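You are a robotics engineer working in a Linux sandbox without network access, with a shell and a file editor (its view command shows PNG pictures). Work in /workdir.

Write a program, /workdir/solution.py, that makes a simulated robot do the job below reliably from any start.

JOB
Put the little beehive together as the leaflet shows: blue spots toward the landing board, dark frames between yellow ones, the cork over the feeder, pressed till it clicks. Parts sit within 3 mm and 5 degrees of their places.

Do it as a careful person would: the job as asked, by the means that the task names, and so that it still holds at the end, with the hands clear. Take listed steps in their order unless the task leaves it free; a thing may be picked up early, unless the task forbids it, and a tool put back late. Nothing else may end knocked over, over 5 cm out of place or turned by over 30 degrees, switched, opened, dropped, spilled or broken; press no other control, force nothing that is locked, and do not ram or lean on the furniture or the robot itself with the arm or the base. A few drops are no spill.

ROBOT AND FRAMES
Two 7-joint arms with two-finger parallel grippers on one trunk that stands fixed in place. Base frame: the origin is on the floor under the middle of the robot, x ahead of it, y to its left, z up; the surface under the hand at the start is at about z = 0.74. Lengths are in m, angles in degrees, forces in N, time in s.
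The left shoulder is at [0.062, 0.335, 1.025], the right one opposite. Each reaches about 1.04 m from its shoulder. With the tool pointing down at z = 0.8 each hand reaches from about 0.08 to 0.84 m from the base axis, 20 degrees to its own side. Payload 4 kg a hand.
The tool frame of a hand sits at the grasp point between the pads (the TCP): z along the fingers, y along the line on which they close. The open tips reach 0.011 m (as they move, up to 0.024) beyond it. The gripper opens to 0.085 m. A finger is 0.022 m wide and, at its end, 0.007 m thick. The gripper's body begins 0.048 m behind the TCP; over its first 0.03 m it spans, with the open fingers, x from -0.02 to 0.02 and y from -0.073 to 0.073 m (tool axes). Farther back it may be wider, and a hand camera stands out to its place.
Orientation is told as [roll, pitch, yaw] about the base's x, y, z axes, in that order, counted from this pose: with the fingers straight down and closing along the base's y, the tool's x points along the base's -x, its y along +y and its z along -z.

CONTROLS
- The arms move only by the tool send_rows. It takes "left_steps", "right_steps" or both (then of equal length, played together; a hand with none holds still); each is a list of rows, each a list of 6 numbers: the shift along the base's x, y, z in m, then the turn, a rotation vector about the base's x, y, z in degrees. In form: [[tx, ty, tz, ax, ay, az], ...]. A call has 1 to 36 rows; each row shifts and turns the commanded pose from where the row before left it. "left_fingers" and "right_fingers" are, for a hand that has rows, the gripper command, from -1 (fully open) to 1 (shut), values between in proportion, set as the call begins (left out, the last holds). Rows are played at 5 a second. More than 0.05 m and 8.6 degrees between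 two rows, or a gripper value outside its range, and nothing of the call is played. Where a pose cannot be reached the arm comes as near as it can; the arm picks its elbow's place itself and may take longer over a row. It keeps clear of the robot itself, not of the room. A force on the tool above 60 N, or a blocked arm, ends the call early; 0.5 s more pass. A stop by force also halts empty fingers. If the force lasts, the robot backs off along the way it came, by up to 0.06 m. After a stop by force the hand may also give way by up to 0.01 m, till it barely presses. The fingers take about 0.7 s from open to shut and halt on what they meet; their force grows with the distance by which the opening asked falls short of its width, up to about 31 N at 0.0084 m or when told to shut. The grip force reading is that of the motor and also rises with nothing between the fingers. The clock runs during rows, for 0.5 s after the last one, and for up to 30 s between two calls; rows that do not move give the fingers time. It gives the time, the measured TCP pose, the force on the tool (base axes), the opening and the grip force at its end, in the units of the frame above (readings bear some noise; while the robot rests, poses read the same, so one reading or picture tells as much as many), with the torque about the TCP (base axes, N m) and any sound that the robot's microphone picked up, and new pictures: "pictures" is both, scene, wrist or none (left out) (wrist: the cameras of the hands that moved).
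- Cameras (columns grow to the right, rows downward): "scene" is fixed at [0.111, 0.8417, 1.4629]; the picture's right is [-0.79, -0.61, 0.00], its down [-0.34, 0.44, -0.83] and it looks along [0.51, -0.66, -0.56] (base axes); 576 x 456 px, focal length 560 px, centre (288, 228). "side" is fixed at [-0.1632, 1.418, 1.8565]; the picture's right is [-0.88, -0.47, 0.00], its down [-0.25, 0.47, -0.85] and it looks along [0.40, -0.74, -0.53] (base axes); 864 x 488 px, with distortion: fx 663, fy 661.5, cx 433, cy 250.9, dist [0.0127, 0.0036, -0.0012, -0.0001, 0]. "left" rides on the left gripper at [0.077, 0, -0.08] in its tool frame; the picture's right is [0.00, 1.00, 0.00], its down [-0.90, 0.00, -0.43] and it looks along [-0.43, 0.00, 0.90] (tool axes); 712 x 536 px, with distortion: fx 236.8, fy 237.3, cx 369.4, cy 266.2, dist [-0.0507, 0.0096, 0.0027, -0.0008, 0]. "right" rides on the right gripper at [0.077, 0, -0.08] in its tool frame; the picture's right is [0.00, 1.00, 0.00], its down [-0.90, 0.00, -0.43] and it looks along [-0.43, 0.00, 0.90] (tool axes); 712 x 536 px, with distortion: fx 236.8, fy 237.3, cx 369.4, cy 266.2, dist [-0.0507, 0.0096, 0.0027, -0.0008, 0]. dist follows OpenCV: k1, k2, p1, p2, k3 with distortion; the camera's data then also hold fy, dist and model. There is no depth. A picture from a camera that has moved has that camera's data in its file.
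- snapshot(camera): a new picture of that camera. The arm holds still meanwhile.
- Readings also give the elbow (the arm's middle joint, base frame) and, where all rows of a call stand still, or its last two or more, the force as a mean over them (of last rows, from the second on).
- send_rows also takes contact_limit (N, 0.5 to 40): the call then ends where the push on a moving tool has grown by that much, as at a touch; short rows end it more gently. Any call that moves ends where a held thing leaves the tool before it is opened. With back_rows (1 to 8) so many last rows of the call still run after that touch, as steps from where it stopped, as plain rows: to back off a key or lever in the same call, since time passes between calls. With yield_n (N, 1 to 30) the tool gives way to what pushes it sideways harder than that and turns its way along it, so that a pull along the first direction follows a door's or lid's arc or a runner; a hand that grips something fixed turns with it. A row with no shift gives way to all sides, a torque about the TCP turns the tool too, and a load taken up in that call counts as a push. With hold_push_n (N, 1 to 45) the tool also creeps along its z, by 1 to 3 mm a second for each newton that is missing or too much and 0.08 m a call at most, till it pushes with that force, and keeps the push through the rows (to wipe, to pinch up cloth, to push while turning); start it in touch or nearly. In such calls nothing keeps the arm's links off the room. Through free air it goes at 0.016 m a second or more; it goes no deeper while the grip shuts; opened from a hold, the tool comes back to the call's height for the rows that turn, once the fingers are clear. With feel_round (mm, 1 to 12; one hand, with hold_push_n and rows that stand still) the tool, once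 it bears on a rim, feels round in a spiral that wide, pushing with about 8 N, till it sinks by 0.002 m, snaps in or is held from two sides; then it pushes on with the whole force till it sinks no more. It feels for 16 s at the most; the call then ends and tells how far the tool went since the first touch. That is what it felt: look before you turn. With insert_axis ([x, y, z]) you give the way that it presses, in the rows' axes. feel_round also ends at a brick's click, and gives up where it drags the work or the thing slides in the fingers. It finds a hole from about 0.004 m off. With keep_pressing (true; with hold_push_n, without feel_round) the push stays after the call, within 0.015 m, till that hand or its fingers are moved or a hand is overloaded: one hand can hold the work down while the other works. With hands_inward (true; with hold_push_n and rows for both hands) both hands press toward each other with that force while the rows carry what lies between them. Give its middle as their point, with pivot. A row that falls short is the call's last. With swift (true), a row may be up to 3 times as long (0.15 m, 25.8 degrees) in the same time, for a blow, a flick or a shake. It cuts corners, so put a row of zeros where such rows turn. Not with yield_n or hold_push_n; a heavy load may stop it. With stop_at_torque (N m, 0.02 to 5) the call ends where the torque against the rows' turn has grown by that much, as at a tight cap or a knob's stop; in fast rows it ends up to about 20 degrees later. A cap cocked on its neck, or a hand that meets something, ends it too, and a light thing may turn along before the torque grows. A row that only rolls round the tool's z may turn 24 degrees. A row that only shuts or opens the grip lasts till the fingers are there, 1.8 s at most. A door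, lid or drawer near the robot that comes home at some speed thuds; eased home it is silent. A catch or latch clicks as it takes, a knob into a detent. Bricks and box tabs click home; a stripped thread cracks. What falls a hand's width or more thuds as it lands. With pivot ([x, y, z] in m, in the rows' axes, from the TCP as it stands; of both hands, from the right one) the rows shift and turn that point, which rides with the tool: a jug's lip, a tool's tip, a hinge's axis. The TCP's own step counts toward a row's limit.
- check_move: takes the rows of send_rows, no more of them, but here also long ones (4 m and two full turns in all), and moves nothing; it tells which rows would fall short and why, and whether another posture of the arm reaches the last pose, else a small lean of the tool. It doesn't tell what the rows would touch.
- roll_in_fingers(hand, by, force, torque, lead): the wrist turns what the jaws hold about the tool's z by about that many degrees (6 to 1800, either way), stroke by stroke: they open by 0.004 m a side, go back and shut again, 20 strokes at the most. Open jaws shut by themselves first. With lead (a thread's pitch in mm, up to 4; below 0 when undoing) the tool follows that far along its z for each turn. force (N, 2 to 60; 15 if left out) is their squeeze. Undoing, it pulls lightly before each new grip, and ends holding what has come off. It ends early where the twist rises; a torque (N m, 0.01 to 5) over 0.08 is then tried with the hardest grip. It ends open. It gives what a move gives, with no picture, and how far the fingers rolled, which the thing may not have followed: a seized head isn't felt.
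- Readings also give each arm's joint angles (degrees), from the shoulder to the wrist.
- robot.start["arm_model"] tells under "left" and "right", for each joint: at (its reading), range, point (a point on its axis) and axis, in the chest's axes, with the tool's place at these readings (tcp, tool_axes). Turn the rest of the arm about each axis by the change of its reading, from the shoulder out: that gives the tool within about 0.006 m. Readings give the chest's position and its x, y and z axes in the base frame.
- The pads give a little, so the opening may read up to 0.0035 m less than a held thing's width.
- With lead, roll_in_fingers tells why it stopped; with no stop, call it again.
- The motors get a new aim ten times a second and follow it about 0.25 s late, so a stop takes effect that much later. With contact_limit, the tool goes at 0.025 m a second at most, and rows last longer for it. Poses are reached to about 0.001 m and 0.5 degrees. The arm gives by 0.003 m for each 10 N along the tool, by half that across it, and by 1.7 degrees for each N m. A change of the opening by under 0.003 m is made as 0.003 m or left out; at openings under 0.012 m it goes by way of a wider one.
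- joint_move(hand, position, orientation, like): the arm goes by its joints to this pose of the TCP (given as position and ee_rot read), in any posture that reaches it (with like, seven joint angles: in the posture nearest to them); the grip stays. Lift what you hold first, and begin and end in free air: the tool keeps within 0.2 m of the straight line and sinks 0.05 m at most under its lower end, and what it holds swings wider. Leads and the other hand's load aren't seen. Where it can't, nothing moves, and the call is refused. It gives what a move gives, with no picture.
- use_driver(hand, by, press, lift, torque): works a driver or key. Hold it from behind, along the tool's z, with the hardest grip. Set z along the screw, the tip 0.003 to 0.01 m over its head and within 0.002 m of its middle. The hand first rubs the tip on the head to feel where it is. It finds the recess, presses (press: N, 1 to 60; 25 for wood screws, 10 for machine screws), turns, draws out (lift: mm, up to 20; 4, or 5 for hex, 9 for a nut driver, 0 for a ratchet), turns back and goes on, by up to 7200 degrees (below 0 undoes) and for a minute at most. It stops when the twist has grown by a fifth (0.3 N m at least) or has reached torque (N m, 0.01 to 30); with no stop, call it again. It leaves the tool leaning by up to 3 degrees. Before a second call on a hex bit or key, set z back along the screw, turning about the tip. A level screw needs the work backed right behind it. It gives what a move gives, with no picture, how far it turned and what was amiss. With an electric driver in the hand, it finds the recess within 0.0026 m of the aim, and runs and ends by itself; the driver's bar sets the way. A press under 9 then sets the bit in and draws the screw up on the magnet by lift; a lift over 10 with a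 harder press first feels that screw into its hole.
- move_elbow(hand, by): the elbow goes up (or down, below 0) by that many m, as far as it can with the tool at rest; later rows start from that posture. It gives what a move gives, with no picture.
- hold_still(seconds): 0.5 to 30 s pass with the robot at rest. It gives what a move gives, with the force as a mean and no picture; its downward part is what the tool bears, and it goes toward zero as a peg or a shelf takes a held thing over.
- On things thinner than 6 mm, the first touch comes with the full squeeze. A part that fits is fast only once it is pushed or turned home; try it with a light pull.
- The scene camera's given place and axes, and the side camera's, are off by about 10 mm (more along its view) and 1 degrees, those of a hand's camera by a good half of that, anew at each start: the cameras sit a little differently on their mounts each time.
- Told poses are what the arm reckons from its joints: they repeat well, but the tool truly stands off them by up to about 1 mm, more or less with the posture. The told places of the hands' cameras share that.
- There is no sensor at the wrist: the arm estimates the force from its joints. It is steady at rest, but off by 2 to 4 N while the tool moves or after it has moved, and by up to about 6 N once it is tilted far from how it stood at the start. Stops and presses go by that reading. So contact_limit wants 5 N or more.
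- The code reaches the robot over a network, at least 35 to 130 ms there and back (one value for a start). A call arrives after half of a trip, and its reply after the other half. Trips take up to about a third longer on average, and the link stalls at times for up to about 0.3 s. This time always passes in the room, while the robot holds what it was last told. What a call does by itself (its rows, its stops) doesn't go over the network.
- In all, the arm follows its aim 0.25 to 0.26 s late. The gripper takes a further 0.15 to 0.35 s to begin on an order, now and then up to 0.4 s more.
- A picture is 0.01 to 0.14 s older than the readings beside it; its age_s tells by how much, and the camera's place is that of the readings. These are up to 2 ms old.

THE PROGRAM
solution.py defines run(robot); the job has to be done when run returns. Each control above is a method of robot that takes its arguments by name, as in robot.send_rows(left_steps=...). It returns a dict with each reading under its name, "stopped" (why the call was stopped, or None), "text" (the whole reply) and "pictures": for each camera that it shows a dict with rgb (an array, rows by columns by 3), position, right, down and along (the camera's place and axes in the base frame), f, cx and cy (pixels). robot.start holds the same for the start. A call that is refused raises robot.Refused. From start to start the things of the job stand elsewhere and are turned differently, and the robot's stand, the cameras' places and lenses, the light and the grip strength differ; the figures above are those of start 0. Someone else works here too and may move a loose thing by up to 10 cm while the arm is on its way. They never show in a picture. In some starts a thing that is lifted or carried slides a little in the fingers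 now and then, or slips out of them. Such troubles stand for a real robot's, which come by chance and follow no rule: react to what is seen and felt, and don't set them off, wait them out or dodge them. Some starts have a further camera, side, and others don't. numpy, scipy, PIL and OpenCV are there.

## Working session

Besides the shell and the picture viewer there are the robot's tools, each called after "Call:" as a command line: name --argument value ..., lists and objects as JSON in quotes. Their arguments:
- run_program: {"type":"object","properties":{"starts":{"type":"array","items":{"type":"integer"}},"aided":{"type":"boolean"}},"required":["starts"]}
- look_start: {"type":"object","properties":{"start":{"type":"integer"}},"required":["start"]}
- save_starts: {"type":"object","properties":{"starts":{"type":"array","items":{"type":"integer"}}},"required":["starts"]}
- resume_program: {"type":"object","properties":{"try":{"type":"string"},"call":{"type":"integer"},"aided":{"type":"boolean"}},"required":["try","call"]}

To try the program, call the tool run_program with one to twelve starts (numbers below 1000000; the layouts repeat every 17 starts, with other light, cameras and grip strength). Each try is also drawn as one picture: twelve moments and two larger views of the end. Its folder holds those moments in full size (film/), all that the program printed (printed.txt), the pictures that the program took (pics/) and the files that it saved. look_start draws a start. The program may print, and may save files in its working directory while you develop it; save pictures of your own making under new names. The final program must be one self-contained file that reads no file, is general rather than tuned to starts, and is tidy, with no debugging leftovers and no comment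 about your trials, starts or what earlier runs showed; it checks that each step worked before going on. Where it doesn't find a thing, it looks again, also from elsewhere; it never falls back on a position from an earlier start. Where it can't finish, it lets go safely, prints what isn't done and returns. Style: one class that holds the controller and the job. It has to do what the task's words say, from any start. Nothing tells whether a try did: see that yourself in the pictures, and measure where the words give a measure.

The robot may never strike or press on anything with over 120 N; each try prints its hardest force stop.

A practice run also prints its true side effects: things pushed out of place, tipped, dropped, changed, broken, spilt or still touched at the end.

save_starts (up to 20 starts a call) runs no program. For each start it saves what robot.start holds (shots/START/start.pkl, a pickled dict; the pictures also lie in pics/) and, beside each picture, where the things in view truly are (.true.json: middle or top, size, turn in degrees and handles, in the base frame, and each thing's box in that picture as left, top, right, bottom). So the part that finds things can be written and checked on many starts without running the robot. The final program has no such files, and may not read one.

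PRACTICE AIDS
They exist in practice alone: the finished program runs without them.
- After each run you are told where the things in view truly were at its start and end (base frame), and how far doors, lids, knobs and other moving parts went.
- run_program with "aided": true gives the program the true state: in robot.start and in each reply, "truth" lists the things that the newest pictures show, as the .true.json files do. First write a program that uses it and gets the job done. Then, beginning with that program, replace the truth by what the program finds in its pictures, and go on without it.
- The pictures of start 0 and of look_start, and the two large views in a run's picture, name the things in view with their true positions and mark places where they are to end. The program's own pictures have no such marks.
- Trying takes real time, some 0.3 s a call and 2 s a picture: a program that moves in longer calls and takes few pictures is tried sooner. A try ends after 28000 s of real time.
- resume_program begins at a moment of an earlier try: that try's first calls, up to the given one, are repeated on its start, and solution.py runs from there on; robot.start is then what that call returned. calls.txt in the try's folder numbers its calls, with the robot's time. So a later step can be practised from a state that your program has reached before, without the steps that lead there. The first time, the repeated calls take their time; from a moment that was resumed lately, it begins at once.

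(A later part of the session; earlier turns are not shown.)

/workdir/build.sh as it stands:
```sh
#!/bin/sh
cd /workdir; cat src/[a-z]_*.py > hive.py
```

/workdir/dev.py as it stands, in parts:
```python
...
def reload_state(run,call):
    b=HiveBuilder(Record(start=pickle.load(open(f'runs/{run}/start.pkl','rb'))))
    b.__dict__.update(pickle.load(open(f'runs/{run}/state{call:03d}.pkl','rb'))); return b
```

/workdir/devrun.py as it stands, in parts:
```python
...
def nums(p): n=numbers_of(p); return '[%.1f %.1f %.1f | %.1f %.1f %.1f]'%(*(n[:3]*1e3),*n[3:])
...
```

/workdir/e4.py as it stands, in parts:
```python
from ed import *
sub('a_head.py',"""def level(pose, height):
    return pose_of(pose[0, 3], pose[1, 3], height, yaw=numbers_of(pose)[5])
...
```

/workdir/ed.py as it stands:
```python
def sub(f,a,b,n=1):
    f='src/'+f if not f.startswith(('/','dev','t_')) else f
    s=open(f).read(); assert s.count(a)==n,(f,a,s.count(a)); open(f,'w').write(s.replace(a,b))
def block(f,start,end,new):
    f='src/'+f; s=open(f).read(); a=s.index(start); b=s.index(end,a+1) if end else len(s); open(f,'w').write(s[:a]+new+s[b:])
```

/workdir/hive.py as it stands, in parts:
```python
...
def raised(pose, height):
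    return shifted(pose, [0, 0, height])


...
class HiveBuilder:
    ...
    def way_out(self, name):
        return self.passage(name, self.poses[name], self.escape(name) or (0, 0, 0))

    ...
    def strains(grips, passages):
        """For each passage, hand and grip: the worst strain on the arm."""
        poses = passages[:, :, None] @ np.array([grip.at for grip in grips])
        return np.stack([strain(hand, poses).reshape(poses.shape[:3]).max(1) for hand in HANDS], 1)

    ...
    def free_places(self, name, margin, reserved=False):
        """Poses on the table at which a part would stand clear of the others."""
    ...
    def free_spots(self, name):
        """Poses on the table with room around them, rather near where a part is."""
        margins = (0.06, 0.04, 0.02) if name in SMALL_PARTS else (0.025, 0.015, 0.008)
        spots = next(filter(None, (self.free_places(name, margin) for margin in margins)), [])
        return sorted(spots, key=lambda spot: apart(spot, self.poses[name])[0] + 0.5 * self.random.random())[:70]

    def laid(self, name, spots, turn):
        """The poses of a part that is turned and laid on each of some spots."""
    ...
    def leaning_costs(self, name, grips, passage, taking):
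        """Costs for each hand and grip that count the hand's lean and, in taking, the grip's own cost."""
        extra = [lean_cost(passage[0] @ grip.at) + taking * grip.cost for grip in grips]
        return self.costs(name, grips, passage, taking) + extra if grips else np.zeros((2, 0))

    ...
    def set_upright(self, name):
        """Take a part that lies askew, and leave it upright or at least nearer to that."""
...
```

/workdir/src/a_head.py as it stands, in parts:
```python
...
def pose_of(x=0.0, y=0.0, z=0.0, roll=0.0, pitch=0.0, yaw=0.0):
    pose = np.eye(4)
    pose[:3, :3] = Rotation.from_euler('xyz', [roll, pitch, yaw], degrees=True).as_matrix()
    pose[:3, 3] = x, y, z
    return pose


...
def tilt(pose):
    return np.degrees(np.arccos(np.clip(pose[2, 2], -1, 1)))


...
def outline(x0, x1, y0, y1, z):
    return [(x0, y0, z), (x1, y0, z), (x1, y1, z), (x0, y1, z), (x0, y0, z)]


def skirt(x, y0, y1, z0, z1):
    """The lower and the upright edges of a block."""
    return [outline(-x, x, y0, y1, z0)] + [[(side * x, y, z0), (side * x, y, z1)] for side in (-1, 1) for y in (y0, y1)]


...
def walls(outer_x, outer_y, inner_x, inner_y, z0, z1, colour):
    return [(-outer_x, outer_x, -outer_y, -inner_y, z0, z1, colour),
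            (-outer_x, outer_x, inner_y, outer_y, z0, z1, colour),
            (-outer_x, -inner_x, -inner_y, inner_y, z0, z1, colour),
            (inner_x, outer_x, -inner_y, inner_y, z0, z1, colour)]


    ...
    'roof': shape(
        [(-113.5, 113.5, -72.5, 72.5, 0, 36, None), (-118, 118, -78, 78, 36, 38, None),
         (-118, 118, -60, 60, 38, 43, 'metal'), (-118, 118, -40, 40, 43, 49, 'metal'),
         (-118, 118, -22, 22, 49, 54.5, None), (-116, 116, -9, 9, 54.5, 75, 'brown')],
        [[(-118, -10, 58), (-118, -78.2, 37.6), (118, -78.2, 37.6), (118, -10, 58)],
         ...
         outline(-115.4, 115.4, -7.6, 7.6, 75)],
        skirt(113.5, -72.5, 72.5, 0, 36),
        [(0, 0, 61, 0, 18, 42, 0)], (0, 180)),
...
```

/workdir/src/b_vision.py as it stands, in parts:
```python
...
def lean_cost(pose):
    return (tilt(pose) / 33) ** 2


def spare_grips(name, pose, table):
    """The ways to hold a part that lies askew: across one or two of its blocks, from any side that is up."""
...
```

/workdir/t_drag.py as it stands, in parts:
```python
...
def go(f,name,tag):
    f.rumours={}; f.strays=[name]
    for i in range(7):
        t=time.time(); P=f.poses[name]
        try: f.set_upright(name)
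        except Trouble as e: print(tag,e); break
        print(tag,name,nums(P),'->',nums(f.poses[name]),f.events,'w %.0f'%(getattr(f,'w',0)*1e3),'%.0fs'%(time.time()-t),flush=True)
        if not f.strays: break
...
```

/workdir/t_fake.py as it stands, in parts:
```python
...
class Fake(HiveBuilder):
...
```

```bash
cd /workdir; cat src/g_lost.py
```

```text
    # Finding a part that fell

    def edge_cloud(self, pictures, spot):
        """Points in space, around a spot, on the edges that a ring of pictures from one height agree on."""
        focus, slopes = 237, np.arange(-170, 171) / 237
        way = spot - np.mean([picture.eye[:3, 3] for picture in pictures], axis=0)
        rays, size = grid(slopes, slopes, [0]) - way / way[2], (len(slopes), len(slopes))
        views = []
        for picture in pictures:
            points = picture.eye[:3, 3] + rays
            flat = np.log(sample(picture.image, project(picture, points)[0].reshape(*size, 2)) + 25)
            flat = cv2.transform(flat, np.array([(0.3, 0.4, 0.3), (2, -2, 0), (0.6, 0.6, -1.2)]))
            slants = [cv2.Sobel(flat, cv2.CV_32F, *order) / 8 for order in ((1, 0), (0, 1))]
            edges = cv2.Canny(*(np.int16(1000 * slant) for slant in slants), 25, 42, L2gradient=True) > 0
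            edges &= self.in_view(picture, points, {}).reshape(size)
            views.append(Record(eye=picture.eye[:3, 3], layers=[0.4 * flat, *slants], edges=np.nonzero(edges)))
        clouds = []
        for view in views:
            nearness = np.arange(1 / (view.eye[2] - self.table + 0.012), 1 / 0.11, 0.03, dtype=np.float32)
            own = [layer[view.edges][:, None] for layer in view.layers]
            pixels = np.float32(view.edges[::-1]).T[:, None]
            costs = 0
            for other in views:
                seen_at = pixels + np.outer(nearness, np.float32(view.eye - other.eye)[1::-1] * focus)
                off = sum(cv2.absdiff(sample(layer, seen_at), np.repeat(value, len(nearness), 1))
                          for layer, value in zip(other.layers, own)) @ np.ones(3, np.float32)
                costs += np.minimum(off / (abs(own[1]) + abs(own[2])).sum(2), 1) / (len(views) - 1)
            best = costs.argmin(1)
            rival = np.where(abs(np.arange(len(nearness)) - best[:, None]) > 5, costs, 1).min(1)
            sure = (costs.min(1) < np.minimum(0.75, rival - 0.07)) & (best > 0)
            clouds.append((view.eye + rays.reshape(*size, 3)[view.edges] / nearness[best, None])[sure])
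        points = np.concatenate(clouds)
        witnesses = sum(KDTree(cloud).query(points, distance_upper_bound=2 * MM)[0] < 1 for cloud in clouds)
        return points[witnesses >= 3]

    def within_parts(self, points, margin, without=()):
        """Which points are in the table or in one of the known parts?"""
        within = points[:, 2] < self.table + margin
        for name, pose in self.poses.items():
            near = (np.linalg.norm(points - pose[:3, 3], axis=1) < 0.2) & (name not in without)
            within[near] |= inside(carry(inverse(pose), points[near]), shape_of(name).boxes, margin).any(1)
        return within

    def random_turns(self, count):
        """Turns of any kind, but most of them with one face about level."""
        spins = Rotation.from_rotvec(np.outer(self.random.uniform(0, 2 * np.pi, count), [0, 0, 1]))
        wobbles = self.random.normal(size=(count, 3)) * self.random.choice((0.03, 0.25, 1), (count, 1))
        return spins * Rotation.from_rotvec(wobbles) * Rotation.create_group('O')[self.random.integers(24, size=count)]

    def cloud_guesses(self, name, cloud):
        """Poses that lay many of a part's edges on the points of a cloud, and few into other things."""
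        random, cell, middle = self.random, 2.5 * MM, shape_of(name).middle
        edges = np.float32(random.permutation(shape_of(name).all_edges.points) - middle)
        corner = cloud.min(0) - 0.04
        size = ((cloud.max(0) + 0.04 - corner) / cell).astype(int)
        empty = np.ones(size, bool)
        empty[tuple(np.round((cloud - corner) / cell).astype(int).T)] = False
        distances = distance_transform_edt(empty, cell).ravel()
        taken = np.concatenate([self.within_parts(corner + cell * grid([k], *map(np.arange, size[1:])), -2.5 * MM)
                                for k in range(size[0])])

        def scores(turns, places, points, field):
            placed = np.float32(turns.as_matrix() / cell) @ points.T + np.float32((places - corner) / cell + 0.5)[..., None]
            return field[np.ravel_multi_index(placed.astype(int).transpose(1, 0, 2), size, 'clip')].mean(1)

        found = []
        field = np.exp(-(distances / (7 * MM)) ** 2) - taken
        for _ in range(40):
            turns = self.random_turns(20000)
            places = random.choice(cloud, len(turns)) - turns.apply(random.choice(edges, len(turns)))
            best = np.argsort(-scores(turns, places, edges[:70], field))[:40]
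            found.append((turns[best], places[best]))
        turns, places = Rotation.concatenate([turn for turn, _ in found]), np.concatenate([place for _, place in found])
        for stride in np.geomspace(7 * MM, 0.8 * MM, 12):
            field = np.exp(-(distances / (stride + 1.5 * MM)) ** 2) - taken
            score = scores(turns, places, edges[:250], field)
            for _ in range(14):
                steps = random.normal(size=(len(turns), 6)) * (random.random((len(turns), 6)) < 0.4) * stride
                new_turns = turns * Rotation.from_rotvec(steps[:, 3:] / edges.std() / 2)
                new_places = places + turns.apply(steps[:, :3])
                new_score = scores(new_turns, new_places, edges[:250], field)
                better = new_score > score
                if better.any():
                    turns[better], places[better], score[better] = new_turns[better], new_places[better], new_score[better]
        guesses = []
        for k in np.argsort(-score):
            pose = nudge(np.r_[places[k], turns[k].as_rotvec()]) @ pose_of(*-middle)
            offs = (apart(other, nearest_turn(name, pose, other)) for other in guesses)
            if all(distance > 5 * MM or angle > 16 for distance, angle in offs):
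                guesses.append(pose)
                if len(guesses) == 40:
                    break
        return guesses

    def fallen_fits(self, pictures, name, guesses):
        """Fits of a part that may lie any way up, the most convincing first."""
        fits = [self.refine(pictures, name, guess, guess @ pose_of(*shape_of(name).middle), FALLEN) for guess in guesses]
        for fit in fits:
            borne = self.within_parts(carry(fit.pose, shape_of(name).shell), 8 * MM).any()
            fit.met *= borne
        return sorted(fits, key=lambda fit: (0.45 - fit.met) * fit.seen)

    def ring(self, spot, lowest, radius, count):
        """Pictures of a spot from a level circle above it."""
        ground, bulk = self.ground(margin=BERTH) + BERTH, hand_shell(FULL_OPENING)
        around = spot + np.concatenate([grid(*[np.linspace(-half, half, 5)] * 2, [0]) for half in (0.04, 0.12)])
        offsets = circle(0, radius, 0, count)[1:]
        options = []
        for hand, yaw, lean, inward, rise in product(HANDS, range(0, 360, 20), (0, 20, 40), (0, 0.05, 0.1, 0.15),
                                                     (0, 0.035, 0.07)):
            way, turn = SHOULDERS[hand][:2] - spot[:2], pose_of(pitch=lean, yaw=yaw)
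            eye = np.r_[spot[:2] + inward * way / np.linalg.norm(way), lowest + rise]
            at = shifted(turn, eye - (turn @ self.mounts[hand])[:3, 3])
            poses = [shifted(at, offset) for offset in offsets]
            cost = strain(hand, poses).max() / 2 + (inward + rise) / 0.03 + lean / 60 + apart(self.hand_pose(hand), at)[0]
            if np.isfinite(cost) and self.clear(poses, bulk, ground):
                options.append((cost - 10 * self.would_see(hand, at, FULL_OPENING, around).mean(), hand, poses))
        _, hand, poses = min(options, key=lambda option: option[0], default=(0, None, []))
        pictures = []
        for at in poses:
            self.go(hand, at, FULL_OPENING)
            pictures.append(self.photograph(hand))
        return pictures

    def comb(self, name, pictures, spot, last):
        """Seek a part in a ring of pictures, and look closely at what may be it. Returns its pose, if it is there."""
        for picture in pictures[::3]:
            self.keep_track(picture)
        self.measure_base(pictures[::2], self.anchor())
        cloud = self.edge_cloud(pictures, spot)
        cloud = cloud[~self.within_parts(cloud, 4.5 * MM) & self.bare_table[cells(cloud)]]
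        upright = [fit.pose for picture in pictures[::3] if name in LOOSE_PARTS
                   for fit in self.search(picture, name, np.r_[spot[:2], self.table], (0.15, 0.15), SOUGHT)]
        enough = 0.5 if name in SMALL_PARTS else 0.62
        for _ in range(3):
            guesses = self.cloud_guesses(name, cloud) if len(cloud) > 30 else []
            fits = self.fallen_fits(pictures[::3], name, guesses + upright + [last])
            if fits[0].met > 0.5 and fits[0].seen > 0.15:
                top = carry(fits[0].pose, shape_of(name).shell)[:, 2].max()
                close = self.ring(carry(fits[0].pose, shape_of(name).middle), top + 0.15, 0.06, 4) + pictures[::4]
                shaken = [fits[0].pose @ nudge(self.random.normal(size=6) * spread(3, 3, 3, 4, 4, 4)) for _ in range(8)]
                fits = self.fallen_fits(close, name, [fit.pose for fit in fits[:6]] + shaken)
                best = self.fallen_fits(close, name, [fit.pose for fit in fits[:2]])[0]
                self.note_fit(name, best)
                if best.met > enough:
                    return self.facing(name, best.pose, last)
            if not guesses:
                return None
            cloud = cloud[~inside(carry(inverse(guesses[0]), cloud), shape_of(name).boxes, 0.012).any(1)]
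        return None

    def note_fit(self, *a):
        pass

    @staticmethod
    def facing(name, pose, last):
        """A pose that edges alone gave, turned as it should be about the part's own axis."""
        if name == 'cork' and tilt(pose) > 4:
            return pose @ pose_of(yaw=np.degrees(np.arctan2(pose[2, 1], pose[2, 0])))
        return nearest_turn(name, pose, last)

    def suspicion(self, pictures, places):
        """How much some pictures speak for an unknown thing at each place on the table: 1 where they show nothing."""
        seen = bare = np.zeros(places.shape[:2])
        for picture in pictures:
            points = places.reshape(-1, 3)
            shows = self.in_view(picture, points, self.poses).reshape(seen.shape)
            alike = sample(self.likeness(picture, 'table'), project(picture, points)[0].reshape(*seen.shape, 2))
            seen, bare = seen + shows, bare + shows * (alike > 0.15)
        strange = cv2.erode(np.uint8((seen >= 3) & (bare < 0.25 * seen)), np.ones((2, 2), np.uint8))
        return np.where(strange, 100, np.where(seen < 3, 1, 0.01))

    def locate(self, name):
        """Find a part, however it lies: where it was last, then where the table is not bare or has not been seen."""
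        last = self.poses.pop(name)
        spot, places = carry(last, shape_of(name).middle), map_points(self.table).reshape(*MAP_SIZE, 3)[::4, ::4]
        odds = self.bare_table[::4, ::4] * np.exp(-np.linalg.norm(places[..., :2] - spot[:2], axis=2) / 0.15)
        heights, gallery = self.part_heights(self.poses)[::4, ::4], []
        try:
            for _ in range(MOST_LOOKS):
                distances = np.linalg.norm(places[..., :2] - spot[:2], axis=2)
                spot = np.r_[spot[:2], self.table + heights[distances < 0.15].max(initial=0)]
                pictures = self.ring(spot, max(spot[2] + 0.225, self.table + 0.28), 0.055, 8)
                pose = self.comb(name, pictures, spot, last) if pictures else None
                if pose is not None:
                    last = pose
                    return
                gallery += pictures[::2]
                odds[distances < 0.09] *= 0.03
                chances = cv2.GaussianBlur(odds * self.suspicion(gallery, places), (0, 0), 5)
                spot = places.reshape(-1, 3)[chances.argmax()]
        finally:
            self.poses[name] = last
        raise Impasse(f'the {name} is nowhere to be seen')

    # Setting a part upright again

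    def free_spots(self, name):
        """Poses on the table with room around them, rather near where a part is."""
        margins = (0.06, 0.04, 0.02) if name in SMALL_PARTS else (0.025, 0.015, 0.008)
        spots = next(filter(None, (self.free_places(name, margin) for margin in margins)), [])
        return sorted(spots, key=lambda spot: apart(spot, self.poses[name])[0] + 0.5 * self.random.random())[:70]

    def laid(self, name, spots, turn):
        """The poses of a part that is turned and laid on each of some spots."""
        model, places = shape_of(name), []
        for spot in spots:
            place = spot @ pose_of(yaw=self.random.choice(model.turns)) @ turn
            place = shifted(place, spot[:3, 3] - carry(place, model.middle))
            places.append(raised(place, self.table - carry(place, model.shell)[:, 2].min()))
        return places

    def upright_places(self, name):
        """Where a part may be left upright. The excluder is too thin to stand."""
        slots = [slot @ pose_of(yaw=turn) for slot in self.rack_vacancies(name) for turn in (0, 180)]
        return slots * (name in INSERTS) + self.laid(name, self.free_spots(name), np.eye(4)) * (name != 'excluder')

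    def halfway_places(self, name):
        """Where a part may be left on its way to the upright, and what the rest of that way will cost.

        A small part is laid on its side. A large one is left at a slant, from which it settles.
        """
        spots, places, costs = self.free_spots(name)[:40], [], []
        ends = [self.passage(name, place) for place in self.upright_places(name)[:16]]
        for axis, sign in product(('roll', 'pitch') if spots and ends else (), (-1, 1)):
            laid = self.laid(name, spots, pose_of(**{axis: sign * (90 if name in SMALL_PARTS else 45)}))
            grips = sorted(spare_grips(name, laid[0], self.table) * (name in SMALL_PARTS), key=lambda grip: -grip.cost)
            grips = list({tuple(grip.at[:3, :3].round(1).flat): grip for grip in grips if tilt(grip.at) < 62}.values())
            onward = np.min([self.leaning_costs(name, grips, end, False) for end in ends], axis=0)
            for place in laid:
                total = onward + self.leaning_costs(name, grips, self.passage(name, place), True)
                places.append(place)
                costs.append(total.min(initial=30))
        return places, np.array(costs)

    def leaning_costs(self, name, grips, passage, taking):
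        """Costs for each hand and grip that count the hand's lean and, in taking, the grip's own cost."""
        extra = [lean_cost(passage[0] @ grip.at) + taking * grip.cost for grip in grips]
        return self.costs(name, grips, passage, taking) + extra if grips else np.zeros((2, 0))

    def cheapest_rest(self, name, grips, costs, places, place_costs):
        """The best hand, grip and place for leaving a part, if any, given the cost of each hand and grip so far."""
        if not places or not grips:
            return None
        place_costs = place_costs + np.array([apart(place, self.poses[name])[0] / 0.2 for place in places])
        passages = np.array([[place, raised(place, 0.08)] for place in places])
        costs = costs + place_costs[:, None, None] + self.strains(grips, passages)
        for k, grip in enumerate(grips):
            corners = np.concatenate([carry(grip.at, grid(*box)) for box in hand_boxes(grip.width + PLAY)])
            costs[:, :, k] += [[lean_cost(place @ grip.at)] for place in places]
            costs[(passages[:, 0, 2, :3] @ corners.T).min(1) + passages[:, 0, 2, 3] < self.table + MM, :, k] = np.inf
        for _ in range(150):
            place, hand, grip = np.unravel_index(costs.argmin(), costs.shape)
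            if np.isinf(costs[place, hand, grip]):
                break
            if np.isfinite(self.costs(name, [grips[grip]], self.passage(name, places[place]), False)[hand, 0]):
                return Record(hand=HANDS[hand], grip=grips[grip], place=places[place])
            costs[place, :, grip] = np.inf
            costs[place] += 0.3
        return None

    def best_rest(self, name, grips, costs):
        """How to leave a part upright if a grip allows it, and else halfway to that."""
        fit_grips = np.where([tilt(grip.at) < 62 for grip in grips], costs, np.inf)
        return (self.cheapest_rest(name, grips, fit_grips, self.upright_places(name), 0)
                or self.cheapest_rest(name, grips, costs, *self.halfway_places(name)))

    def put_back(self):
        """Leave the held part wherever that can be done."""
        name = self.load.name
        costs = np.array([[0 if hand == self.load.hand else np.inf] for hand in HANDS])
        rest = self.best_rest(name, [self.held_grip()], costs)
        if not rest:
            raise Trouble(f'there is no way to put the {name} down')
        self.leave(name, rest.place)

    def leave(self, name, place):
        self.put_down(place)
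        self.strays = [other for other in self.strays if other != name] + [name] * int(tilt(place) > 1)

    def pressings(self, name, ground):
        """Hands and poses for pressing on a part with shut fingers, at several spots and slants, with their costs."""
        heights, found = self.part_heights([name]), []
        middle, tip = carry(self.poses[name], shape_of(name).middle), np.array(circle(0, 6 * MM, 0, 8))
        slants = [*product((0,), range(0, 180, 30)), *product((20, 40), range(0, 360, 45))]
        for offset, (lean, yaw) in product(grid(*[np.linspace(-0.036, 0.036, 7)] * 2, [0]), slants):
            under = heights[cells(middle + offset + tip)]
            if under.min() > 0:
                height = self.table + under.max() + (3 + 11 * np.sin(np.radians(lean))) * MM
                at = backed(pose_of(*(middle + offset)[:2], height, 0, lean, yaw), tip_depth(0))
                cost = np.linalg.norm(offset) / 0.04 + lean / 15
                options = [Record(cost=cost + strain(hand, pose)[0] / 3, hand=hand, at=pose)
                           for pose in (at, at @ pose_of(yaw=180)) if self.clear([pose], hand_shell(0), ground)
                           for hand in HANDS]
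                found += sorted(options, key=lambda option: option.cost)[:1]
        return [option for option in found if np.isfinite(option.cost)]

    def way_to_room(self, name):
        """A map of how far it is, round what stands on the table, to an open place well within reach."""
        points = map_points(self.table + 0.025)
        reach = np.min([np.hypot(*(points - SHOULDERS[hand])[:, :2].T) for hand in HANDS], axis=0).reshape(MAP_SIZE)
        room = self.room_for(name) * (abs(reach - 0.47) < 0.15)
        tolls = np.where(self.within_parts(points, 0.02, [name]).reshape(MAP_SIZE) | ~self.bare_table, 4, 1) * MAP_CELL
        to_go = np.where(room > min(0.09, 0.9 * room.max()), 0.0, 2.0)
        for _ in range(300):
            to_go = np.minimum(to_go, cv2.erode(to_go, cv2.getStructuringElement(cv2.MORPH_CROSS, (3, 3))) + tolls)
        return to_go

    def drag_costs(self, name, ways):
        """The cost of each way over the table: what the part hits or shoves on it, and what is left to go."""
        points, hits = carry(self.poses[name], shape_of(name).shell[::2]), 0
        loose = {name, *LOOSE_PARTS} - set(self.hive)
        for share in np.linspace(0.125, 1, 8):
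            moved = (points + share * ways[:, None]).reshape(-1, 3)
            blocked = self.within_parts(moved, -MM, loose) | ~self.bare_table[cells(moved)]
            hits += (blocked + 0.03 * self.within_parts(moved, -MM, [name])).reshape(len(ways), -1).mean(1)
        ends = carry(self.poses[name], shape_of(name).middle) + ways
        return self.way_to_room(name)[cells(ends)] / 0.01 + hits / 0.0018 + np.linalg.norm(ways, axis=1) / 0.06

    def draw_out(self, name):
        """Press on a part that lies on the table, and draw it toward more room. Tells whether that could be done."""
        ground, bulk = self.ground([name], 3 * MM), hand_shell(0)
        if carry(self.poses[name], shape_of(name).shell)[:, 2].min() > self.table + 0.02:
            return False
        ways = grid(*[np.linspace(-0.15, 0.15, 21)] * 2, [0])
        ways, pressings = ways[np.linalg.norm(ways, axis=1) > 0.01], self.pressings(name, ground)
        costs = np.add.outer(self.drag_costs(name, ways) + self.random.random(len(ways)), [each.cost for each in pressings])
        for k in np.argsort(costs, axis=None):
            way, pressing = ways[k // len(pressings)], pressings[k % len(pressings)]
            hand, shares = pressing.hand, np.linspace(1, 0, 12)
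            if (self.clear((shifted(pressing.at, share * way) for share in shares), bulk, ground)
                    and np.isfinite(strain(hand, shifted(pressing.at, way))[0])):
                self.go(hand, raised(pressing.at, HOVER), 0)
                self.feel(hand, raised(pressing.at, -12 * MM))
                self.strays = [other for other in self.strays if other != name] + [name]
                self.poses[name] = shifted(self.poses[name], way)
                rows = [STILL] * 3 + [[*map(float, way / 32), 0, 0, 0]] * 32
                self.send(hand, rows, hold_push_n=10, insert_axis=[0, 0, -1])
                self.move(hand, raised(self.hand_pose(hand), HOVER), 0.012)
                return True
        return False

    def set_upright(self, name):
        """Take a part that lies askew, and leave it upright or at least nearer to that."""
        pose = self.poses[name]
        if name in SMALL_PARTS and self.escape(name) is None and self.draw_out(name):
            return
        grips = [grip for grip in grips_of(name) if tilt(pose @ grip.at) < 62] + spare_grips(name, pose, self.table)
        costs = self.leaning_costs(name, grips, self.way_out(name), True) + self.random.random(len(grips))
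        ranks = costs.min(0) + [min(lean_cost(grip.at), 7) for grip in grips]
        kept = [k for k in np.argsort(ranks)[:150] if np.isfinite(ranks[k])]
        rest = kept and self.best_rest(name, [grips[k] for k in kept], costs[:, kept])
        if rest:
            self.go(rest.hand, backed(pose @ rest.grip.at, HOVER), rest.grip.opening)
            self.lift(name, rest.hand, rest.grip)
            self.leave(name, rest.place)
        elif not self.draw_out(name):
            raise Trouble(f'there is no getting at the {name}', name)
```

```bash
cd /workdir; cat src/h_job.py; cat devrun.py; cat sol_inj.py sol_res.py sol_full.py; cat t_drag.py t_fake.py
```

```text
    # The job

    def way_in(self, step):
        return self.passage(step.name, self.poses[step.base] @ step.place, step.entry)

    def misfit(self, step, pose):
        """The distance and the angle by which a pose is off a step's place."""
        place = self.poses[step.base] @ step.place
        distance, angle = min((apart(pose, place @ pose_of(yaw=turn)) for turn in shape_of(step.name).turns),
                              key=lambda offs: offs[1])
        return distance, tilt(pose) / 2 if step.name == 'cork' else angle

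    def fetch(self, step):
        """Take a step's part, by way of a stopover where no one grip does for the whole way."""
        name, end = step.name, self.way_in(step)
        direct = self.plan(name, self.way_out(name), end).cost
        if direct > 7:
            stopover = self.stopover(name, end)
            if stopover.cost + 4 < direct:
                self.set_aside(name, stopover.place)
            elif np.isinf(direct):
                self.set_upright(name)
                self.settle()
        self.take(name, self.way_in(step))

    def line_up(self, step):
        """Bring the held part to where it goes in. Returns its place."""
        hand, turn = self.load.hand, self.easiest(self.way_in(step))
        self.observe(hand, step.base, self.holding_at(self.way_in(step)[2] @ turn))
        hover = self.holding_at(self.way_in(step)[2] @ turn)
        if apart(self.hand_pose(hand), hover)[0] > 8 * MM:
            self.go(hand, hover)
            self.look(hand, step.base)
        place, entry, _ = self.way_in(step) @ turn
        self.move(hand, self.holding_at(entry), 0.012)
        return place

    def push_in(self, step, place):
        """Push the held slide into its slot; a short way first, to see that it neither sags nor pushes the floor."""
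        hand, floor = self.load.hand, self.poses['floor']
        if self.has_slid():
            self.regrip()
            self.move(hand, self.holding_at(place @ pose_of(*step.entry)))
        entry = self.hand_pose(hand)
        self.feel(hand, self.holding_at(place @ pose_of(0, -0.105, 2.5 * MM)), 12)
        self.look(hand, 'floor')
        if apart(floor, self.poses['floor'])[0] < 8 * MM and not self.has_slid():
            place = self.poses['floor'] @ step.place
            self.feel(hand, self.holding_at(place @ pose_of(0, 3 * MM, 1.5 * MM)), 12, 3 * MM)
        if apart(self.poses[step.name], place)[0] > 7 * MM:
            self.move(hand, entry, 0.008)
            raise Trouble('the slide does not go in')

    def seat(self, step, place):
        """Lower the held part onto its place."""
        hand, entry = self.load.hand, self.hand_pose(self.load.hand)
        if self.lower(place) > 8 * MM:
            self.move(hand, entry, 0.008)
            raise Trouble(f'the {step.name} does not sink home')

    def press_cork(self):
        """Press the cork with shut fingers until it clicks. Returns the hand that did."""
        top = carry(self.poses['cork'], np.array([0, 0, shape_of('cork').boxes[:, 2].max()]))
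        options = []
        for hand, yaw, lean in product(HANDS, range(0, 360, 30), (0, 8, 16)):
            at = backed(pose_of(*top, 0, lean, yaw), tip_depth(0))
            distance, angle = apart(self.hand_pose(hand), at)
            options.append((strain(hand, raised(at, HOVER))[0] + lean / 6 + 2 * distance + angle / 200, hand, at))
        _, hand, at = min(options, key=lambda option: option[0])
        self.go(hand, raised(at, HOVER), 0)
        self.feel(hand, raised(at, -2 * MM))
        for force in (26, 34, 42):
            if 'snap' not in self.heard:
                self.send(hand, [STILL] * 7, hold_push_n=force, insert_axis=[0, 0, -1])
        self.move(hand, raised(at, HOVER), 0.012)
        if 'snap' not in self.heard:
            raise Trouble('the cork does not click', 'cork')
        return hand

    def sits(self, pictures, step, allowed):
        """Whether some pictures show a part within a distance of its place. If so, its pose is noted."""
        name = step.name
        guesses = [self.poses[name] @ pose_of(y=-out * MM) for out in ((0, 9, 18) if name == 'slide' else (0,))]
        fit = max((self.compare(pictures, name, guess, SEATED) for guess in guesses), key=lambda fit: fit.grade)
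        distance, angle = self.misfit(step, fit.pose)
        self.note(name, fit, distance, angle, allowed)
        perched = name in HIDING_PARTS and tilt(fit.pose) > 1
        reversed_ = name == 'body' and sum(self.blue_end(picture, fit.pose) for picture in pictures) < -1.5
        if reversed_:
            self.poses[name] = self.poses[name] @ pose_of(yaw=180)
        if fit.grade < 0.5 or distance > allowed or angle > 4 or perched or reversed_:
            return False
        self.poses[name] = level(fit.pose, (self.poses[step.base] @ step.place)[2, 3])
        return True

    def check(self, hand, step):
        """Measure a part that was just left against what it was put on: from two sides, and in doubt from a third."""
        name, pictures = step.name, []
        wanted = [name] if name in HIDING_PARTS else [name, step.base]
        for at in self.vantages(hand, wanted, self.hand_pose(hand), self.gap(hand)):
            self.go(hand, at)
            pictures.append(self.photograph(hand))
            self.keep_track(pictures[-1], name)
            if len(pictures) > 1:
                self.poses[name] = nearest_turn(name, self.poses[step.base] @ step.place, self.poses[name])
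                allowed = 3 * MM if self.measure_base(pictures, step.base) else 4 * MM if name in HIDING_PARTS else 0
                if self.sits(pictures, step, allowed):
                    return pictures
        raise Trouble(f'the {name} is not in its place', name)

    def review(self, pictures):
        """Before the hive is closed: note what hangs in it and no longer seems to be in its place."""
        for step in STEPS:
            if step.name in INSERTS and step.name in self.hive and not self.sits(pictures, step, 3.5 * MM):
                self.hive.remove(step.name)
                self.strays.append(step.name)

    def note(self, *a):
        pass

    def is_home(self, step):
        distance, angle = self.misfit(step, self.poses[step.name])
        return not self.load and distance < (5.5 if step.name == 'cork' else 3) * MM and angle < 4

    def install(self, step):
        if not self.is_home(step):
            if not self.load:
                if step.name == 'slide':
                    self.make_room()
                self.fetch(step)
            hand, place = self.load.hand, self.line_up(step)
            self.heard = ''
            (self.push_in if step.name == 'slide' else self.seat)(step, place)
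            self.release(place)
            if step.name != 'cork':
                pictures = self.check(hand, step)
                if set(INSERTS) - set(self.hive) == {step.name}:
                    self.review(pictures)
        if step.name == 'cork':
            self.check(self.press_cork(), step)
        self.hive.append(step.name)

    def settle(self):
        """Find the parts that have strayed, and set them upright."""
        for _ in range(14):
            if not self.strays:
                return
            name = self.strays[0]
            if name in self.hive:
                self.find_hive()
            else:
                self.locate(name)
            if tilt(self.poses[name]) < 3 or any(other.name == name and self.is_home(other) for other in STEPS):
                self.poses[name] = level(self.poses[name], self.poses[name][2, 3])
                self.strays.remove(name)
            else:
                self.set_upright(name)
        raise Impasse('a part does not come upright')

    def find_hive(self):
        name = self.anchor()
        pictures = self.ring(self.poses[name][:3, 3], self.table + 0.35, 0.08, 4)
        fits = [fit for picture in pictures
                for fit in self.search(picture, name, self.poses[name][:3, 3], (0.25, 0.25), SOUGHT)[:1]]
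        if not fits:
            raise Trouble('the hive is not where it was')
        pose = max(fits, key=lambda fit: fit.grade * fit.seen).pose
        self.relocate(name, nearest_turn(name, level(pose, self.poses[name][2, 3]), self.poses[name]))

    def draw_back(self):
        """Lift the hands that are low."""
        for hand in HANDS:
            if self.hand_pose(hand)[2, 3] < 1.0:
                self.follow(hand, self.line_to(hand, raised(self.hand_pose(hand), 0.05), 0.012))

    def attempt(self, step):
        """Do a step. After trouble, take stock and do it anew; a part that is still held gets one more try as it is."""
        held_before = None
        for troubles in range(MOST_TROUBLES + 1):
            try:
                if troubles:
                    self.draw_back()
                if self.load and (self.load is held_before or self.strays or self.load.name != step.name):
                    self.put_back()
                held_before = self.load
                self.settle()
                return self.install(step)
            except (Trouble, self.robot.Refused) as trouble:
                print(trouble)
                if getattr(trouble, 'part', None) not in (None, *self.strays):
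                    self.strays.insert(0, trouble.part)
        raise Impasse(f'the {step.name} cannot be put in its place')

    def clear_away(self):
        """Let go of what is held, and take the hands out of the way."""
        for _ in range(3):
            try:
                if self.load:
                    self.put_back()
                for hand in HANDS:
                    self.park(hand)
                return
            except (Trouble, self.robot.Refused):
                self.draw_back()

    def steps_left(self):
        return [step for step in STEPS if step.name not in self.hive]

    def assemble(self):
        try:
            self.survey()
            for _ in range(2 * len(STEPS)):
                if self.steps_left():
                    self.attempt(self.steps_left()[0])
        except (Trouble, Impasse, self.robot.Refused) as trouble:
            print(trouble)
        self.clear_away()
        if self.steps_left():
            print('not done:', ', '.join(step.name for step in self.steps_left()))
import pickle,time,traceback
from hive import *
import warnings; warnings.filterwarnings("ignore",message="Gimbal")
import hive
from dev import tposes,NM
np.set_printoptions(precision=4,suppress=True,linewidth=220)
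def nums(p): n=numbers_of(p); return '[%.1f %.1f %.1f | %.1f %.1f %.1f]'%(*(n[:3]*1e3),*n[3:])
def log(*a):
    with open('log.txt','a') as f: print(*a,file=f)
class Dev(HiveBuilder):
    npic=0; truth=None
    def photograph(s,hand):
        r=s.robot.snapshot(camera=hand); p=s.picture_from(hand,r['pictures'][hand])
        s.npic+=1
        if r.get('truth'): s.truth=tposes(r['truth']); s.raw=r['truth']
        pickle.dump(dict(hand=hand,lens=p.lens,reading={k:v for k,v in s.reading.items() if k not in('pictures','truth','arm_model')},truth=r.get('truth'),
             state={k:getattr(s,k) for k in('poses','mounts','table','table_tints','hive','load','strays')}),open('p%03d.pkl'%s.npic,'wb'))
        log('PIC',s.npic,hand,nums(p.at),'t',s.reading['t'])
        return p
    def send(s,hand,rows,gap=None,aim=None,**o):
        try: return super().send(hand,rows,gap,aim,**o)
        finally:
            r=s.reading; snd=r.get('heard')
            log('  send',hand[0],len(rows),gap,o or '',nums(s.hand_pose(hand)),'F',r[hand+'_force'],'g',r[hand+'_finger_gap'],'J',np.round(r[hand+'_joint angles']).astype(int).tolist(),(r['stopped'] or '')[:90],snd or '')
    def terr(s,name,pose):
        if not s.truth: return ''
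        c=[t for k,t in s.truth.items() if k.rstrip(' 12')==name.rstrip(' 12')]
        if not c: return ''
        t=nearest_turn(name,min(c,key=lambda t:apart(t,pose)[0]),pose)
        return 'err '+nums(inverse(t)@pose)
    def sight(s,picture,name): s.lastfit=super().sight(picture,name); return s.lastfit
    def look(s,hand,name):
        old=dict(s.poses); f=super().look(hand,name)
        log('  look',name,f,'g %.2f s %.2f'%(s.lastfit.grade,s.lastfit.seen),'chg',nums(inverse(old[name])@s.poses[name]),s.terr(name,s.poses[name]))
        if s.load: n=s.load.name; log('  held',n,'chg',nums(inverse(old[n])@s.poses[n]),s.terr(n,s.poses[n]))
        for k in old:
            if k!=name and not(s.load and s.load.name==k) and not(k in s.hive and name in s.hive) and apart(old[k],s.poses[k])[0]>.006: log('  MOVED',k,nums(old[k]),nums(s.poses[k]),s.terr(k,s.poses[k]))
        return f
    def note(s,name,fit,d,a,allowed): log('  CHECK',name,'g %.2f s %.2f off %.1f %.1f allowed %.0f'%(fit.grade,fit.seen,d*1e3,a,allowed*1e3),s.terr(name,fit.pose))
    def note_fit(s,name,fit):
        c=carry(fit.pose,shape_of(name).middle); ts=[t for t in (s.raw if s.truth else []) if NM.get(t['name'])==name.rstrip(' 12')]
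        t=min(ts,key=lambda t:np.linalg.norm(t['centre']-c)) if ts else None
        log('  FOUND',name,'met %.2f s %.2f'%(fit.met,fit.seen),nums(fit.pose),'tilt %.0f'%tilt(fit.pose),t and 'true tilt %d err %s'%(t['tilt'],((c-t['centre'])*1e3).round(1)))
    def mark(s,tag):
        log('=== %s  (call %d)'%(tag,s.robot.n))
        pickle.dump({k:v for k,v in s.__dict__.items() if k!='robot'},open('state%03d.pkl'%s.robot.n,'wb'))
    def guarded(s,f,*a):
        try: return f(*a)
        except Exception as e: log('!!! TROUBLE',repr(e)[:150]); raise
    def install(s,step): s.mark('INSTALL '+step.name); s.guarded(super().install,step)
    def settle(s):
        if s.strays: s.mark('SETTLE %s'%s.strays)
        s.guarded(super().settle)
    def set_upright(s,name): s.mark('UPRIGHT '+name); super().set_upright(name)
    def draw_out(s,name): r=super().draw_out(name); log('== draw_out',name,r,nums(s.poses[name])); return r
    def regrip(s): log('== regrip'); super().regrip()
    def put_back(s): s.mark('PUT BACK'); s.guarded(super().put_back)
    def put_down(s,place): log('== put_down',nums(place)); super().put_down(place)
    nring=0; cap=40
    def ring(s,*a):
        s.nring+=1
        if s.nring>s.cap: raise KeyboardInterrupt('cap')
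        log('  RING first',s.npic+1,*a); return super().ring(*a)
    def lift(s,name,hand,grip):
        log('== lift',name,hand,'cost %.1f w %.0f'%(grip.cost,grip.width*1e3),nums(grip.at),'lean %.0f'%tilt(s.poses[name]@grip.at)); super().lift(name,hand,grip)
    def best_site(s):
        r=super().best_site(); log('SITE',nums(r.pose),r.stays,r.blockers); return r
    def lower(s,place): h=super().lower(place); log('  LOWER high %.1f'%(h*1e3)); return h
    drops={}
    def travel(s,hand,goal,gap=None):
        if s.load and s.load.name in s.drops and not s.strays and apart(goal,s.hand_pose(hand))[0]>.12:
            share=s.drops.pop(s.load.name); way=s.route(hand,goal,0)
            poses=[p for o,t in zip(way,way[1:]) if (o!=t).any() for p in between(o,t,.025)]
            d=np.cumsum([apart(a,c)[0] for a,c in zip([s.hand_pose(hand)]+poses,poses)]); k=int(np.searchsorted(d,share*d[-1]))
            s.follow(hand,poses[:k+1]); load=s.load; s.load=None; log('### INJECTED DROP',load.name,share)
            s.follow(hand,poses[k+1:k+4] or poses[-1:],load.width+.004); s.poses[load.name]=s.hand_pose(hand)@load.grip
            raise Trouble('injected',load.name)
        super().travel(hand,goal,gap)
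    def study(s,pics):
        m=super().study(pics); log('missing',m,'table',s.table)
        pickle.dump({k:getattr(s,k) for k in('poses','mounts','table','bare_table','rack_places')},open('world.pkl','wb')); return m

class Counted:
    def __init__(s,robot,start=None,n=0): s.r=robot; s.n=n; s.start=start or robot.start; s.Refused=robot.Refused
    def __getattr__(s,k):
        f=getattr(s.r,k)
        def call(**a): s.n+=1; return f(**a)
        return call
def fresh(robot):
    pickle.dump(robot.start,open('start.pkl','wb')); return Dev(Counted(robot))
def resumed(robot,run,call):
    start=pickle.load(open(f'/workdir/runs/{run}/start.pkl','rb')); pickle.dump(start,open('start.pkl','wb'))
    b=Dev(Counted(robot,start,call)); b.__dict__.update(pickle.load(open(f'/workdir/runs/{run}/state{call:03d}.pkl','rb'))); return b
import sys; sys.path.insert(0,'/workdir')
from devrun import *
import json
def run(robot):
    try:
        b=fresh(robot)
        plans=json.load(open('/workdir/inj.json'))
        k=int(open('/workdir/inj_count').read()); open('/workdir/inj_count','w').write(str(k+1))
        b.drops=dict(plans[k%len(plans)]); log('DROPS',b.drops)
        b.assemble()
    except BaseException: log(traceback.format_exc())
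import sys; sys.path.insert(0,'/workdir')
from devrun import *
import json
def run(robot):
    try:
        c=json.load(open('/workdir/res.json'))
        b=resumed(robot,c['run'],c['call']); b.drops=c.get('drops',{}); Dev.survey=lambda s:None
        if c.get('until'): Dev.steps_left=lambda s:[] if c['until'] in s.hive else HiveBuilder.steps_left(s)
        b.assemble()
    except BaseException: log(traceback.format_exc())
import sys; sys.path.insert(0,'/workdir')
from devrun import *
def run(robot):
    try: fresh(robot).assemble()
    except BaseException: log(traceback.format_exc())
from t_fake import *
from dev import reload_state
def go(f,name,tag):
    f.rumours={}; f.strays=[name]
    for i in range(7):
        t=time.time(); P=f.poses[name]
        try: f.set_upright(name)
        except Trouble as e: print(tag,e); break
        print(tag,name,nums(P),'->',nums(f.poses[name]),f.events,'w %.0f'%(getattr(f,'w',0)*1e3),'%.0fs'%(time.time()-t),flush=True)
        if not f.strays: break
if __name__=='__main__':
  for run,call,name in (('028_start49',317,'brood frame 2'),('028_start49',376,'brood frame 2'),('031_start49',372,'brood frame 2'),('031_start49',402,'brood frame 2')):
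    b=reload_state(run,call); print(nums(b.poses['rack'])); go(Fake(b),name,run)
  b=reload_state('028_start48',77); f=Fake(b)
  for yaw in ():
    f.poses['feeder']=f.laid('feeder',[pose_of(.881,-.121,f.table,yaw=yaw)],pose_of(pitch=90))[0]; f.events=[]; go(f,'feeder','far')
from t_lay import *
import time,sys,traceback
from devrun import nums
class Fake(HiveBuilder):
    dist=0; calls=0; worst=0; verbose=False
    def __init__(s,b):
        s.__dict__.update(b.__dict__); s.reading=dict(s.reading); s.events=[]
        for h in HANDS: s.setp(h,pose_of(0.36,(1 if h=='left' else -1)*0.56,1.1,yaw=180+(1 if h=='left' else -1)*37))
    def setp(s,h,P):
        n=numbers_of(P); s.reading[h+'_position']=n[:3]; s.reading[h+'_ee_rot']=n[3:]; s.aims[h]=P
    def send(s,hand,rows,gap=None,aim=None,**o):
        s.calls+=1; s.dist+=len(rows)*.2+.5
        if gap is not None: s.reading[hand+'_finger_gap']=gap if gap>0 else getattr(s,'w',0)
        if aim is not None:
            s.setp(hand,aim); st=strain(hand,aim)[0]
            if st>s.worst: s.worst=st
            if np.isinf(st): s.events.append('unreach '+hand+nums(aim))
        if s.load and s.load.hand==hand: s.poses[s.load.name]=s.hand_pose(hand)@s.load.grip
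        s.heard='snap'
    def reach_for(s,name,h,g):
        super().reach_for(name,h,g); s.w=g.width; s.events.append('%s:%s%d'%(name[:2],h[0],tilt(g.at)))
    def photograph(s,hand): return Record(at=s.hand_pose(hand))
    def look(s,hand,name):
        return True
    def keep_track(s,*a): pass
    def measure(s,p,name,guess,*a): return Record(pose=guess,grade=1,seen=1)
    def compare(s,p,name,g,d): return Record(pose=g,grade=1,seen=1)
    def blue_end(s,*a): return 0
    def edge_offsets(s,*a): return None
def trial(b,label):
    f=Fake(b); t=time.time()
    try:
        for st in STEPS: f.install(st)
        for h in HANDS: f.park(h)
        r='ok'
    except Exception as e: r='FAIL %s at %s %s'%(e,st.name,[x.name for x in traceback.extract_tb(e.__traceback__)][2:])
    print(label,r,'t%.0f cpu%.0f worst%.1f'%(f.dist,time.time()-t,f.worst),' '.join(f.events),flush=True); return f
if __name__=='__main__':
    for n in map(int,sys.argv[1:]):
        b=truth_world(n); b.bare_table[:]=False; b.bare_table[cells(np.array([.25,0]))[0]:cells(np.array([.9,0]))[0],cells(np.array([0,-.62]))[1]:cells(np.array([0,.75]))[1]]=True
        trial(b,n)
```

```bash
cd /workdir; cp -r src src_bak4; python - <<'E'
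from ed import *
sub('a_head.py',"""        [(-113.5, 113.5, -72.5, 72.5, 0, 36, None), (-118, 118, -78, 78, 36, 38, None),
         (-118, 118, -60, 60, 38, 43, 'metal'), (-118, 118, -40, 40, 43, 49, 'metal'),
         (-118, 118, -22, 22, 49, 54.5, None), (-116, 116, -9, 9, 54.5, 75, 'brown')],""",
"""        walls(113.5, 72.5, 105.5, 64.5, 0, 36, None) + [(x, x + 8.5, -64.5, 64.5, 16, 36, None) for x in (-105.5, 97)]
        + [(-118, 118, -78, 78, 36, 38, None), (-118, 118, -60, 60, 38, 43, 'metal'),
           (-118, 118, -40, 40, 43, 49, 'metal'), (-118, 118, -22, 22, 49, 54.5, None),
           (-116, 116, -9, 9, 54.5, 75, 'brown')],""")
sub('a_head.py',"""        skirt(113.5, -72.5, 72.5, 0, 36),""","""        [*skirt(113.5, -72.5, 72.5, 0, 36), outline(-105.5, 105.5, -64.5, 64.5, 0)],""")
E
./build.sh; cat > t_over.py <<'E'
from t_drag import *
b=reload_state('033_start54',426); print(nums(b.poses['roof']))
f=Fake(b); go(f,'roof','real')
for name,turns in (('roof',[pose_of(roll=180),pose_of(roll=151),pose_of(pitch=90),pose_of(roll=90)]),('body',[pose_of(roll=180)]),('slide',[pose_of(roll=175)]),('cover',[pose_of(roll=180)])):
  for turn in turns:
    for k in range(2):
        b=reload_state('033_start54',426); f=Fake(b); f.random=np.random.default_rng(k)
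        if name!='roof': del f.poses['roof']
        spots=f.free_places(name,.02); spots=[s for s in spots if s[0,3]<.7 and abs(s[1,3])<.5]
        f.poses[name]=f.laid(name,[spots[f.random.integers(len(spots))]],turn)[0]
        f.hive=['floor']
        f.rumours={}; f.strays=[name]; P=f.poses[name]; t=time.time()
        Fake.draw_out=lambda s,n:False
        try: f.set_upright(name); print(name,nums(P),'->',nums(f.poses[name]),'tilt %.0f'%tilt(f.poses[name]),f.events,'%.0fs'%(time.time()-t),flush=True)
        except Trouble as e: print(name,nums(P),e,flush=True)
E
timeout 550 python t_over.py
```

```text
[727.0 272.0 816.6 | 180.0 0.1 135.0]
real roof [727.0 272.0 816.6 | 180.0 0.1 135.0] -> [622.0 347.0 816.6 | 180.0 0.1 135.0] [] w 0 11s
real roof [622.0 347.0 816.6 | 180.0 0.1 135.0] -> [622.0 362.0 816.6 | 180.0 0.1 135.0] [] w 0 10s
real roof [622.0 362.0 816.6 | 180.0 0.1 135.0] -> [637.0 362.0 816.6 | 180.0 0.1 135.0] [] w 0 9s
real roof [637.0 362.0 816.6 | 180.0 0.1 135.0] -> [622.0 362.0 816.6 | 180.0 0.1 135.0] [] w 0 9s
real roof [622.0 362.0 816.6 | 180.0 0.1 135.0] -> [607.0 362.0 816.6 | 180.0 0.1 135.0] [] w 0 9s
real roof [607.0 362.0 816.6 | 180.0 0.1 135.0] -> [592.0 362.0 816.6 | 180.0 0.1 135.0] [] w 0 9s
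real roof [592.0 362.0 816.6 | 180.0 0.1 135.0] -> [592.0 377.0 816.6 | 180.0 0.1 135.0] [] w 0 9s
roof [500.0 320.0 814.7 | 180.0 0.0 -30.0] there is no getting at the roof
roof [600.0 400.0 814.7 | 180.0 0.0 -105.0] there is no getting at the roof
roof [509.1 335.7 810.7 | 151.0 0.0 -30.0] there is no getting at the roof
roof [617.6 395.3 810.7 | 151.0 0.0 -105.0] there is no getting at the roof
roof [467.5 338.8 857.7 | 30.0 90.0 0.0] -> [540.0 400.0 739.7 | 0.0 0.0 -90.0] tilt 0 ['ro:l59'] 4s
roof [609.7 436.2 857.7 | 105.0 90.0 0.0] -> [620.0 440.0 739.7 | 0.0 0.0 60.0] tilt 0 ['ro:l30'] 4s
roof [518.8 352.5 817.7 | 90.0 0.0 -30.0] there is no getting at the roof
roof [636.2 390.3 817.7 | 90.0 0.0 -105.0] there is no getting at the roof
body [680.0 -320.0 842.7 | -180.0 0.0 -75.0] there is no getting at the body
body [580.0 -440.0 842.7 | 180.0 0.0 165.0] there is no getting at the body
slide [657.9 -245.9 772.1 | 175.0 0.0 -75.0] there is no getting at the slide
slide [671.4 339.8 772.1 | 175.0 0.0 150.0] there is no getting at the slide
cover [680.0 -280.0 769.7 | -180.0 0.0 -75.0] there is no getting at the cover
cover [580.0 -440.0 769.7 | 180.0 0.0 165.0] there is no getting at the cover
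```

```bash
cd /workdir; cat > t_over2.py <<'E'
from t_drag import *
from collections import Counter
b=reload_state('033_start54',426); f=Fake(b); name='roof'
f.poses[name][:2,3]=.6,.36
pose=f.poses[name]
grips=spare_grips(name,pose,f.table); print(len(grips),Counter((round(g.width*1e3),round(tilt(pose@g.at))) for g in grips))
costs=f.leaning_costs(name,grips,f.way_out(name),True)
ok=np.isfinite(costs.min(0)); print(ok.sum(),Counter((round(g.width*1e3),round(tilt(pose@g.at))) for g,o in zip(grips,ok) if o))
ranks=costs.min(0)+[min(lean_cost(g.at),7) for g in grips]
kept=[k for k in np.argsort(ranks)[:150] if np.isfinite(ranks[k])]
print(Counter((round(grips[k].width*1e3),round(tilt(pose@grips[k].at))) for k in kept))
spots=f.free_spots(name)[:40]
for slant in (45,58,90):
  for axis,sign in product(('roll','pitch'),(-1,1)):
    laid=f.laid(name,spots,pose_of(**{axis:sign*slant}))
    G=[g for g,o in zip(grips,ok) if o]
    c=f.strains(G,np.array([[p,raised(p,.08)] for p in laid]))+costs[:,ok]
    print(slant,axis,sign,np.isfinite(c).sum(),c.min().round(1))
E
timeout 550 python t_over2.py
```

```text
0 Counter()
0 Counter()
Counter()Traceback (most recent call last):
  File "/workdir/t_over2.py", line 17, in <module>
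    c=f.strains(G,np.array([[p,raised(p,.08)] for p in laid]))+costs[:,ok]
      ~~~~~~~~~^^^^^^^^^^^^^^^^^^^^^^^^^^^^^^^^^^^^^^^^^^^^^^^
  File "/workdir/hive.py", line 1153, in strains
    poses = passages[:, :, None] @ np.array([grip.at for grip in grips])
            ~~~~~~~~~~~~~~~~~~~~~^~~~~~~~~~~~~~~~~~~~~~~~~~~~~~~~~~~~~~~
ValueError: matmul: Input operand 1 has a mismatch in its core dimension 0, with gufunc signature (n?,k),(k,m?)->(n?,m?) (size 0 is different from 4)
```

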